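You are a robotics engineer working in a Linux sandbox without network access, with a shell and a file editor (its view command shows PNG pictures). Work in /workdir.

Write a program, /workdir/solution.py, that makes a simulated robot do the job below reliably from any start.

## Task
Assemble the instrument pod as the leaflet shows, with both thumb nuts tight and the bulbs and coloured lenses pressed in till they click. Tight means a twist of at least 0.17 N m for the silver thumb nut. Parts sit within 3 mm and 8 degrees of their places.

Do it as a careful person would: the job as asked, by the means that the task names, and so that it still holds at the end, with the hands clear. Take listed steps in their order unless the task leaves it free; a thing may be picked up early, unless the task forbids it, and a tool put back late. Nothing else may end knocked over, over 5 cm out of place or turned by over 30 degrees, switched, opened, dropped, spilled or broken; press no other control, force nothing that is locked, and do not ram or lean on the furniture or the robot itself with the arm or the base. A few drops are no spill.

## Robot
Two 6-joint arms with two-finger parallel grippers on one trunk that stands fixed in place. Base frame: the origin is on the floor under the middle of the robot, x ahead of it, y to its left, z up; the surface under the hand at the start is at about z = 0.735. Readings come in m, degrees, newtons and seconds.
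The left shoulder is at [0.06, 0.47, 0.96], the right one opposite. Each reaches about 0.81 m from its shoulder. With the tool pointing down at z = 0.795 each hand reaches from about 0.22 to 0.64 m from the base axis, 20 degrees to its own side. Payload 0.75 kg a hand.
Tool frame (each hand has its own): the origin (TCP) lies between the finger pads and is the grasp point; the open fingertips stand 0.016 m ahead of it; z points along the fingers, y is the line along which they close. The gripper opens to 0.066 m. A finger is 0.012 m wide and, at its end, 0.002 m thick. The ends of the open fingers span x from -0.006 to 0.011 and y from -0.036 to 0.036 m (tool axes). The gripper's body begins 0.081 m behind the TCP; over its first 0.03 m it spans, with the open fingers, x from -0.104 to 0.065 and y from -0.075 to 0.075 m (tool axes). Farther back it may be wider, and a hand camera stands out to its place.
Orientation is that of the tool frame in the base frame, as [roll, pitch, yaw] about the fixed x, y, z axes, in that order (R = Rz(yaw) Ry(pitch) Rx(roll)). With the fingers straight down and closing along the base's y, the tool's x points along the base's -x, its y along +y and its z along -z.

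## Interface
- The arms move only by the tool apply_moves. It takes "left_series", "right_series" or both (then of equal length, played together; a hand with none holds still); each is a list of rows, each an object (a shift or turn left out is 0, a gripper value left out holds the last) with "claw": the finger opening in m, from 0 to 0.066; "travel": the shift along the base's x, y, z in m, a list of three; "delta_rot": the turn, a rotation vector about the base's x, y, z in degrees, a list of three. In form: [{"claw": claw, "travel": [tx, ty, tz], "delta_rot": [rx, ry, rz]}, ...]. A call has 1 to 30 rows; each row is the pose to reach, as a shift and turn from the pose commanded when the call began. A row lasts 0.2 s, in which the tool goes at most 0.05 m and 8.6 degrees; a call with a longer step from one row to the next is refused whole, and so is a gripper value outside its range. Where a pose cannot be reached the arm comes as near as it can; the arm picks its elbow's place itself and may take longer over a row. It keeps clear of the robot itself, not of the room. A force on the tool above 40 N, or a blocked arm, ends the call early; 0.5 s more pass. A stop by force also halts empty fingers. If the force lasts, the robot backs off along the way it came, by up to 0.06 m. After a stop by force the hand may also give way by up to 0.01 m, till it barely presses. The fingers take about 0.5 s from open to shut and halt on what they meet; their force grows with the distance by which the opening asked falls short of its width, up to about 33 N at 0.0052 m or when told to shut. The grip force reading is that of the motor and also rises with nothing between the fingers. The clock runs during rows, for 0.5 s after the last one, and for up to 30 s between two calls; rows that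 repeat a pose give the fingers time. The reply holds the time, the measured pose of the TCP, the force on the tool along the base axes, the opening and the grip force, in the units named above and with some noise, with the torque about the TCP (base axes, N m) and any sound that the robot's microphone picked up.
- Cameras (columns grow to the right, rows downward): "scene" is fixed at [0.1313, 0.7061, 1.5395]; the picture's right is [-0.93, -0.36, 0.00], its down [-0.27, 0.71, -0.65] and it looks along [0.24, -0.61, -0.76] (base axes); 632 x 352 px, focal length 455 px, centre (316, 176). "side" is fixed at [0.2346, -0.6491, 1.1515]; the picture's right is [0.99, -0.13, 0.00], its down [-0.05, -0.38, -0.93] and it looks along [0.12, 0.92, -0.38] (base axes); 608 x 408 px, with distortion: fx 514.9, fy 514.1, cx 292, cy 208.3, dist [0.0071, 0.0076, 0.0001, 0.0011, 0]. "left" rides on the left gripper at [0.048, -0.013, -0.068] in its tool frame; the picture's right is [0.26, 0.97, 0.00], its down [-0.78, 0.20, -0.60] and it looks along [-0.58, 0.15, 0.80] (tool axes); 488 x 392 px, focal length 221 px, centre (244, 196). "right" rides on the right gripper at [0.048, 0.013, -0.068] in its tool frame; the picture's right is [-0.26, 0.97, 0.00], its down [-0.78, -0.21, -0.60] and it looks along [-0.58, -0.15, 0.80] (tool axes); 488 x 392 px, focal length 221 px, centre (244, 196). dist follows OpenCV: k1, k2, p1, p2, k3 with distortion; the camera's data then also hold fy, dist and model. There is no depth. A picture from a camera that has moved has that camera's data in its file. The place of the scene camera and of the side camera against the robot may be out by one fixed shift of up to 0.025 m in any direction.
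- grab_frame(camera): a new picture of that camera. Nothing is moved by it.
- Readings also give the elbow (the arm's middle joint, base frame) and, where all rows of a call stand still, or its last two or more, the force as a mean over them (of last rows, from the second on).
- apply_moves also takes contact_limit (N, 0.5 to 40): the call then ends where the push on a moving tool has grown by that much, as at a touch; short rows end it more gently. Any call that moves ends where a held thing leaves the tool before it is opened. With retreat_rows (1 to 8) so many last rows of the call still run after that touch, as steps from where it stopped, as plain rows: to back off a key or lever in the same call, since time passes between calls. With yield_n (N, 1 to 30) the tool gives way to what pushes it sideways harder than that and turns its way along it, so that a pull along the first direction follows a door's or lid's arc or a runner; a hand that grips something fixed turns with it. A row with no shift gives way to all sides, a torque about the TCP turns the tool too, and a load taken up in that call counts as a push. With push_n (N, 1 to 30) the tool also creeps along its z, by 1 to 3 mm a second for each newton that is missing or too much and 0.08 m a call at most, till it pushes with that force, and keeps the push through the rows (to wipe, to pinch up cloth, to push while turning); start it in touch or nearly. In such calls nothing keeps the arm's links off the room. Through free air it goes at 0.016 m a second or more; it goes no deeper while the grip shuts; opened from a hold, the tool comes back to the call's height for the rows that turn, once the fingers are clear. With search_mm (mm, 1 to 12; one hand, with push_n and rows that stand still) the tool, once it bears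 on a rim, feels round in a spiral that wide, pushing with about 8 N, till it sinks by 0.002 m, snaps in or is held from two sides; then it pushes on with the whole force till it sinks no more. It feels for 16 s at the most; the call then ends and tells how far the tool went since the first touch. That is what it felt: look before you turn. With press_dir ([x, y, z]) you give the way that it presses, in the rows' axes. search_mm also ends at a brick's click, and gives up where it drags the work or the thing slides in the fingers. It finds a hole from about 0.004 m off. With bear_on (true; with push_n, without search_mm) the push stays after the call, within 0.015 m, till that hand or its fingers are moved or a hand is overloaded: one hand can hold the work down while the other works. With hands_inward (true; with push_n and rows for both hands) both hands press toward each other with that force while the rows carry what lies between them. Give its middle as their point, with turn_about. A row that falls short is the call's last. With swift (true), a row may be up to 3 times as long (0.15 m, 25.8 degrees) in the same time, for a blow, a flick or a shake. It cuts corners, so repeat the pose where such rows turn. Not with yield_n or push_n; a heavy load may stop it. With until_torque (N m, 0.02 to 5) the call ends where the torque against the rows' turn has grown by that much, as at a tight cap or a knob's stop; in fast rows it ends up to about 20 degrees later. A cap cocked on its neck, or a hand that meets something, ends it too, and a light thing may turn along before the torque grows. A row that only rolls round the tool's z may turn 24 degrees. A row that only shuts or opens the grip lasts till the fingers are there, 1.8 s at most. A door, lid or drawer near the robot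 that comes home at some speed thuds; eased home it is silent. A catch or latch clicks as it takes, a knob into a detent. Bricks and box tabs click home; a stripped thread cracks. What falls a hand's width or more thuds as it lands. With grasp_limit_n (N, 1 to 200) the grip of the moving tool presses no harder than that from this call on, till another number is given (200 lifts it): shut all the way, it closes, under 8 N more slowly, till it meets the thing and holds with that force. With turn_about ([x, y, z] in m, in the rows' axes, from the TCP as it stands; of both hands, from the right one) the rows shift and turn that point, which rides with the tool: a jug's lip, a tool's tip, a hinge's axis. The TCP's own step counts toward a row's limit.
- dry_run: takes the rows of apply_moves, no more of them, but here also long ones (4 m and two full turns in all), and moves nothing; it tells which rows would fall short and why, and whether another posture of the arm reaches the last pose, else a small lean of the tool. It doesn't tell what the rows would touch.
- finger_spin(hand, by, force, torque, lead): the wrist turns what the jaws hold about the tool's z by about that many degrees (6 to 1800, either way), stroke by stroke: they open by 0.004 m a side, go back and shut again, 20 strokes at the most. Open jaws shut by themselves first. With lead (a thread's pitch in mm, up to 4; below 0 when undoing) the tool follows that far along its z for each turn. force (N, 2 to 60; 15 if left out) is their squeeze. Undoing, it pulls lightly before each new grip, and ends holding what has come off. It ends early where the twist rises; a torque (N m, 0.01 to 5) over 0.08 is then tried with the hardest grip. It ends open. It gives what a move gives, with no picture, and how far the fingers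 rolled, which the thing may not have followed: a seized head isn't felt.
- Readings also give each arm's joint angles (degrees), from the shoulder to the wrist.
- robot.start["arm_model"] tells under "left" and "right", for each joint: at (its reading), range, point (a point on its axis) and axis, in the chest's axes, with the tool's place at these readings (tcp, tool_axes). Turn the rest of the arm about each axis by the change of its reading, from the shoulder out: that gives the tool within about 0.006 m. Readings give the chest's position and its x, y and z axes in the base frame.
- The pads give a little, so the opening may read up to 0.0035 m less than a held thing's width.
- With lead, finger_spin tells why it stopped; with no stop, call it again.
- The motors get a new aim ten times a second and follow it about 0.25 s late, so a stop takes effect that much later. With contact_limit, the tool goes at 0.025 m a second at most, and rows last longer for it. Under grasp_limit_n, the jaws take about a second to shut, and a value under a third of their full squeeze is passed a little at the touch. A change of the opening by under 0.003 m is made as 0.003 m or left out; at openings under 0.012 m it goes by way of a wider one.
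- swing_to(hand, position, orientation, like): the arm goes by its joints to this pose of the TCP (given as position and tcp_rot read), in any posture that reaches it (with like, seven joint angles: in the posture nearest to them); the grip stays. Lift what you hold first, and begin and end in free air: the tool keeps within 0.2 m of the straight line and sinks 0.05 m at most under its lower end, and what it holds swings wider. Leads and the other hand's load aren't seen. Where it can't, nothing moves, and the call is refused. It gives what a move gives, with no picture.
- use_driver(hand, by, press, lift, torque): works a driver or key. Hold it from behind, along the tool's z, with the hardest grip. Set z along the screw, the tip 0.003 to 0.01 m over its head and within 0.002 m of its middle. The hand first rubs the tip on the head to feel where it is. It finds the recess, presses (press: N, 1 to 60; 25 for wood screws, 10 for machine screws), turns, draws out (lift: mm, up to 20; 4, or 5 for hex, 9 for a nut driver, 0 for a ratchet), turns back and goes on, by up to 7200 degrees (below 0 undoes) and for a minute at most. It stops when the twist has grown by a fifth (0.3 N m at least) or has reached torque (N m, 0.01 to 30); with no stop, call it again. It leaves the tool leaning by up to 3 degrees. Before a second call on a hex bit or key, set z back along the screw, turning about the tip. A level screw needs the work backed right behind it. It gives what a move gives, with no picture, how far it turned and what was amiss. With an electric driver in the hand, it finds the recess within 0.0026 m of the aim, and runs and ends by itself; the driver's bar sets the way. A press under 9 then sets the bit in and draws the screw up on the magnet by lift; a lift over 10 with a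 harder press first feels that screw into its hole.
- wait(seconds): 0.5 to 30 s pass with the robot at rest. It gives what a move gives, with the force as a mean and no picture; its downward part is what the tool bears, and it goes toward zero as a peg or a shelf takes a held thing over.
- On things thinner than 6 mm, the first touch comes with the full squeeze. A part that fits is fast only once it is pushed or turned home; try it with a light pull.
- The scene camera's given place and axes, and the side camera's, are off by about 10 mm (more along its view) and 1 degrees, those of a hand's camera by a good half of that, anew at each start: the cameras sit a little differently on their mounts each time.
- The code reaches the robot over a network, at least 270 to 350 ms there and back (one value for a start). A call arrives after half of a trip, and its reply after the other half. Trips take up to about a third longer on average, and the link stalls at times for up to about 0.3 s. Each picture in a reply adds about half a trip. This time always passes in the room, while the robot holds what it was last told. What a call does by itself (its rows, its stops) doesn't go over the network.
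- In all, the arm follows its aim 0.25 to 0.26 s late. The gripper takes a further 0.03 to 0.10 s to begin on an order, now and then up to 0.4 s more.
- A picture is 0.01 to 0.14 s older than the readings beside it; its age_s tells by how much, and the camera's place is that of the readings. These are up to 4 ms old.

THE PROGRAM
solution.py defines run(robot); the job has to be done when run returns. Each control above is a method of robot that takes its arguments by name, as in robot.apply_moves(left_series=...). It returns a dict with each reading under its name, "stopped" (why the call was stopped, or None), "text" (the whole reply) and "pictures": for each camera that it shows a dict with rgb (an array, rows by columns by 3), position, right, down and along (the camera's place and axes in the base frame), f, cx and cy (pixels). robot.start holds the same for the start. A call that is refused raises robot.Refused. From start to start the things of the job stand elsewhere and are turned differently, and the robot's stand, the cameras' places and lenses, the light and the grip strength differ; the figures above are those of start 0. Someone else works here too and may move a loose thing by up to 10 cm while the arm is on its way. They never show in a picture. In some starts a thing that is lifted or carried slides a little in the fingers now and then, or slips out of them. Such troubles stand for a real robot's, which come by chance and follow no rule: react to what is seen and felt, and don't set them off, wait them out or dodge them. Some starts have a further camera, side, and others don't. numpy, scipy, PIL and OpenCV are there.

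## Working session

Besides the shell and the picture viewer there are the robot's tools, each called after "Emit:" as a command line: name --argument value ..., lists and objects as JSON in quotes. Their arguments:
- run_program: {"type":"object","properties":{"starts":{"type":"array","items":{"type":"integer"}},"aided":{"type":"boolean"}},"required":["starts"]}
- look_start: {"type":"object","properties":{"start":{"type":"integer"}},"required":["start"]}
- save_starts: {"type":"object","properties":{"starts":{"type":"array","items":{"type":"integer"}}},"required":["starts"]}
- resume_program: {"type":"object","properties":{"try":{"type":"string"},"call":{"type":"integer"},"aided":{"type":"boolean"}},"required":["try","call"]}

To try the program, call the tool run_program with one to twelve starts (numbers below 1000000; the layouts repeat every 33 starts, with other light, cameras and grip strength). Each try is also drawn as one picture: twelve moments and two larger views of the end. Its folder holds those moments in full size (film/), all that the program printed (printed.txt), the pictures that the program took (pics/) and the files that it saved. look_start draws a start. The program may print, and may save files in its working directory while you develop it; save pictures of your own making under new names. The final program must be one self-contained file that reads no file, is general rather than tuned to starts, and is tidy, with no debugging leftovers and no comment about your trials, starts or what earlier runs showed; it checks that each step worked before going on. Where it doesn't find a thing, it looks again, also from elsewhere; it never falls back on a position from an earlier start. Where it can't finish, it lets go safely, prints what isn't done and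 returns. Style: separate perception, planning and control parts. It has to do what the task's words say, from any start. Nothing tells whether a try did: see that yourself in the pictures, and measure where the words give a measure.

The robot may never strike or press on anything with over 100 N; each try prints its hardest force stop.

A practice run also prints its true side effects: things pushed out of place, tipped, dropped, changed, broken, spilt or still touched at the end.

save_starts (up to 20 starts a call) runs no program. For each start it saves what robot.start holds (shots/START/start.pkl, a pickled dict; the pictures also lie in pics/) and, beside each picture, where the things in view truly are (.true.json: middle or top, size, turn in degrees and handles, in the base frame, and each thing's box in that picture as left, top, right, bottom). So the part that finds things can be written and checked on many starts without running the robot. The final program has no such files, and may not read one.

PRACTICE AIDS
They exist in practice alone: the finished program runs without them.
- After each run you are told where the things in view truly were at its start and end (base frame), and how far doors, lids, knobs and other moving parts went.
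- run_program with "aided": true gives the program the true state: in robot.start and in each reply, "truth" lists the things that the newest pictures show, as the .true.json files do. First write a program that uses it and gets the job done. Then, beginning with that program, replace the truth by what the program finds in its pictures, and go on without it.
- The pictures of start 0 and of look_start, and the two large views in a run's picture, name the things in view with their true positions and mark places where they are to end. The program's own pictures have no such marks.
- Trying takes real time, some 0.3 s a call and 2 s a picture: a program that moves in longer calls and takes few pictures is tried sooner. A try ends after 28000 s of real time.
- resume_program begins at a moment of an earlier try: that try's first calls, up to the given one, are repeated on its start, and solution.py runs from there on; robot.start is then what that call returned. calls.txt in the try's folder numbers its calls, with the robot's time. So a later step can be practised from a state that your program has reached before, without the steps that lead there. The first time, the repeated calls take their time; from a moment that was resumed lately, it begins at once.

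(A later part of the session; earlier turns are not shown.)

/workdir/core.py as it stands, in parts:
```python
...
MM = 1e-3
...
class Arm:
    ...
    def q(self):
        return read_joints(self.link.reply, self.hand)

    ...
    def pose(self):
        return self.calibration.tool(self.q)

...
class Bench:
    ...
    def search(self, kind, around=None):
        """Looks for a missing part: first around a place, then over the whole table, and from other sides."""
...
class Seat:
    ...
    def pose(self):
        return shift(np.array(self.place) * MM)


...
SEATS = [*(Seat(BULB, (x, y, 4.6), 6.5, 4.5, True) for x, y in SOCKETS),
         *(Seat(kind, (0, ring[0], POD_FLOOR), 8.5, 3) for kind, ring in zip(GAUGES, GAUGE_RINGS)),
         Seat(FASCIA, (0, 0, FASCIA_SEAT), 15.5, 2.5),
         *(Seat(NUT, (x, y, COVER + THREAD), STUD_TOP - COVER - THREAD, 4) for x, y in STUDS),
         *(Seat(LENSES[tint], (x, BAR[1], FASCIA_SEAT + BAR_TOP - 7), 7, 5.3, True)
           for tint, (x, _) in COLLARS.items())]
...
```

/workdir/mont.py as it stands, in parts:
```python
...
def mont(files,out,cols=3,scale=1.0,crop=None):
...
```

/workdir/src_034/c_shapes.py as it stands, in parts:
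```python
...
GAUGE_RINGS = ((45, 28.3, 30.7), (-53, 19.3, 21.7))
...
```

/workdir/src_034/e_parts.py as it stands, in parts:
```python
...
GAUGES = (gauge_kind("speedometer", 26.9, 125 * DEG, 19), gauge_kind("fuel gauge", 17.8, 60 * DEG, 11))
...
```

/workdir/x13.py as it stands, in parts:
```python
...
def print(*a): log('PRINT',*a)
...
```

```bash
cd /workdir && cat > m43.py <<'E'
import io,contextlib
with contextlib.redirect_stdout(io.StringIO()): from m42 import *
from core import *
print('rings (y, inner, outer)',GAUGE_RINGS,'radii',[round(g.radius/MM,1) for g in GAUGES],'middles',[(g.middle/MM).round(1) for g in GAUGES])
print([(q.kind.name,(q.pose[:3,3]/MM).round(1)) for q in SEATS if q.kind in GAUGES])
for s,(pod,sp,fu,fa,bu,nu,g,b,r) in T.items():
    n=np.array(sorted(nu,key=lambda p:p[1]),float);v=n[1]-n[0];v/=np.linalg.norm(v);R=np.array([[v[1],v[0]],[-v[0],v[1]]]);o=(n.sum(0)+pod[:2]+fa[:2])/4
    print(s,'by the studs: speedometer',(R.T@(sp[:2]-o)).round(1),'fuel',(R.T@(fu[:2]-o)).round(1))
E
python3 m43.py; grep -n "^GAUGES\|def gauge" -A14 src/c_shapes.py src/e_parts.py | cut -d- -f3- | head -60
python3 - <<'E'
import glob,re
from mont import mont
from PIL import Image
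f=sorted(glob.glob('runs/034_start970/pics/*.png'),key=lambda p:int(re.search(r'/(\d+)_',p.split('pics')[1])[1]))
g=sorted(glob.glob('runs/034_start649/pics/*.png'),key=lambda p:int(re.search(r'/(\d+)_',p.split('pics')[1])[1]))
mont([f[-2],f[-1],g[-2],g[-1]],'v/a.png',2,2.2,(70,0,400,220))
E
```

```text
rings (y, inner, outer) ((45, 28.3, 30.7), (-53, 19.3, 21.7)) radii [np.float64(28.8), np.float64(19.8)] middles [array([ 0. ,  0. , 17.4]), array([ 0. ,  0. , 17.4])]
[('speedometer', array([ 0., 45.,  4.])), ('fuel gauge', array([  0., -53.,   4.]))]
649 by the studs: speedometer [ 2.  45.3] fuel [  0.9 -52.5]
661 by the studs: speedometer [ 1.5 44.8] fuel [  2.3 -53.5]
455 by the studs: speedometer [ 1.7 45.2] fuel [  1.8 -52.7]
931 by the studs: speedometer [ 1.  44.7] fuel [  1.4 -53.4]
886 by the studs: speedometer [ 1.4 45.5] fuel [  1.7 -52.8]
462 by the studs: speedometer [ 0.8 45.3] fuel [  1.4 -53.6]
441 by the studs: speedometer [ 2.  44.9] fuel [  1.4 -53.4]
605 by the studs: speedometer [ 0.8 44.6] fuel [  1.1 -53. ]
695 by the studs: speedometer [ 1.3 45.4] fuel [  0.8 -52.7]
970 by the studs: speedometer [ 2.6 45.2] fuel [  2.8 -52.9]
src/e_parts.py:166:def gauge_kind(name, body, angle, length):
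    needle = joined([line_edges((3, 0.6 * side, DIAL), (length, 0.6 * side, DIAL), side * Y, RED, length)
                     for side in (1, -1)])
    solids = [lathe("grey", (0, body), (28.8, body)), lathe("grey", (28.8, body + 2), (31.1, body + 2)),
              lathe("pale", (31.1, body - 2.9), (34.8, body - 2.9)),
              Solid(box_corners((body - 1, body + 4.3), (-3, 3), (5.5, 13.5)), "black")]
    hub = flat_edges(circle(0, 0, 1.9, 10), DIAL + 0.5, -LIGHT)
    return Kind(name, "pale", solids, needle.moved(turn(2, angle)) + hub, needle=(angle, length))


DIAL = 33.8
BULB = Kind("bulb", "pale", [lathe("brass", (0, 2.3), (2, 3.7), (7.5, 3.75)), lathe("grey", (7.5, 6), (15.6, 6)),
                             lathe("pale", (16.4, 5), (23.5, 5), (26.7, 2.8))], banded=True)
LENSES = {tint: lens_kind(tint) for tint in COLLARS}
NUT = Kind("thumb nut", "pale", [lathe("grey", (0, 8.7), (2.2, 8.7)), lathe("grey", (2.2, 12), (11.9, 12))],

src/e_parts.py:183:GAUGES = (gauge_kind("speedometer", 26.9, 125 * DEG, 19), gauge_kind("fuel gauge", 17.8, 60 * DEG, 11))
FASCIA = Kind("fascia", "teal", [slab("teal", *((z, rounded_box(*POD_OUTLINE, 8)) for z in (0, FASCIA_TOP))),
                                 slab("black", *((z, rounded_box(*BAR, 4, 20)) for z in (FASCIA_TOP, BAR_TOP)))],
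              FASCIA_EDGES, outlined=False)


@dataclass(eq=False)
class Part:
    """A part, its pose, whether it rests level, and its pose in the pod's frame once it has been fitted."""
    kind: Kind
    pose: np.ndarray
    steady: bool = True
    seat: np.ndarray = None

    @property
```

View /workdir/v/a.png

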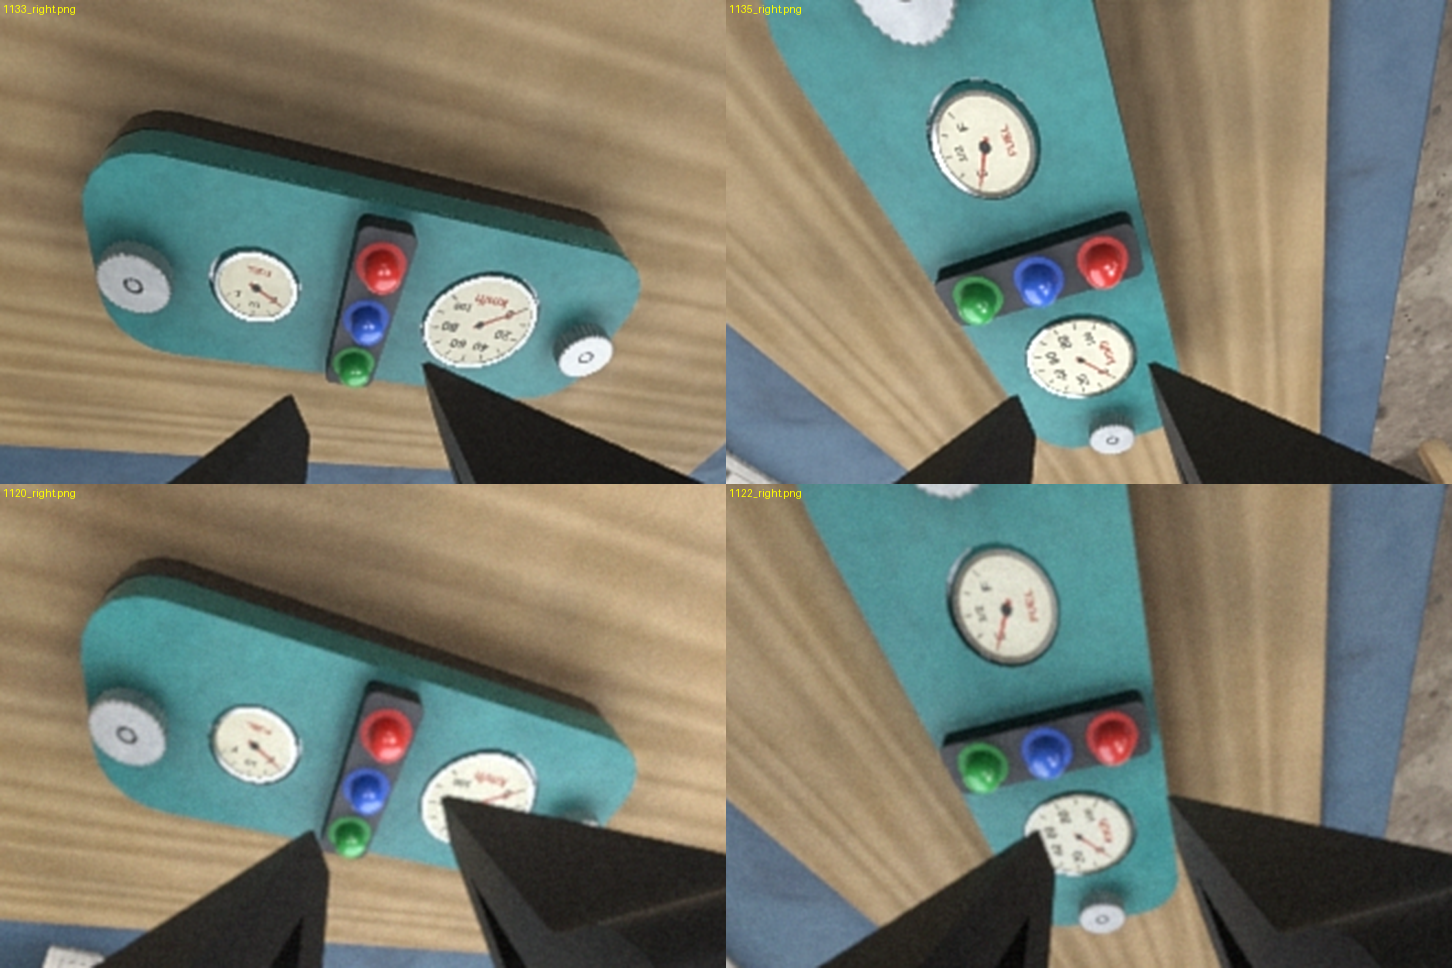

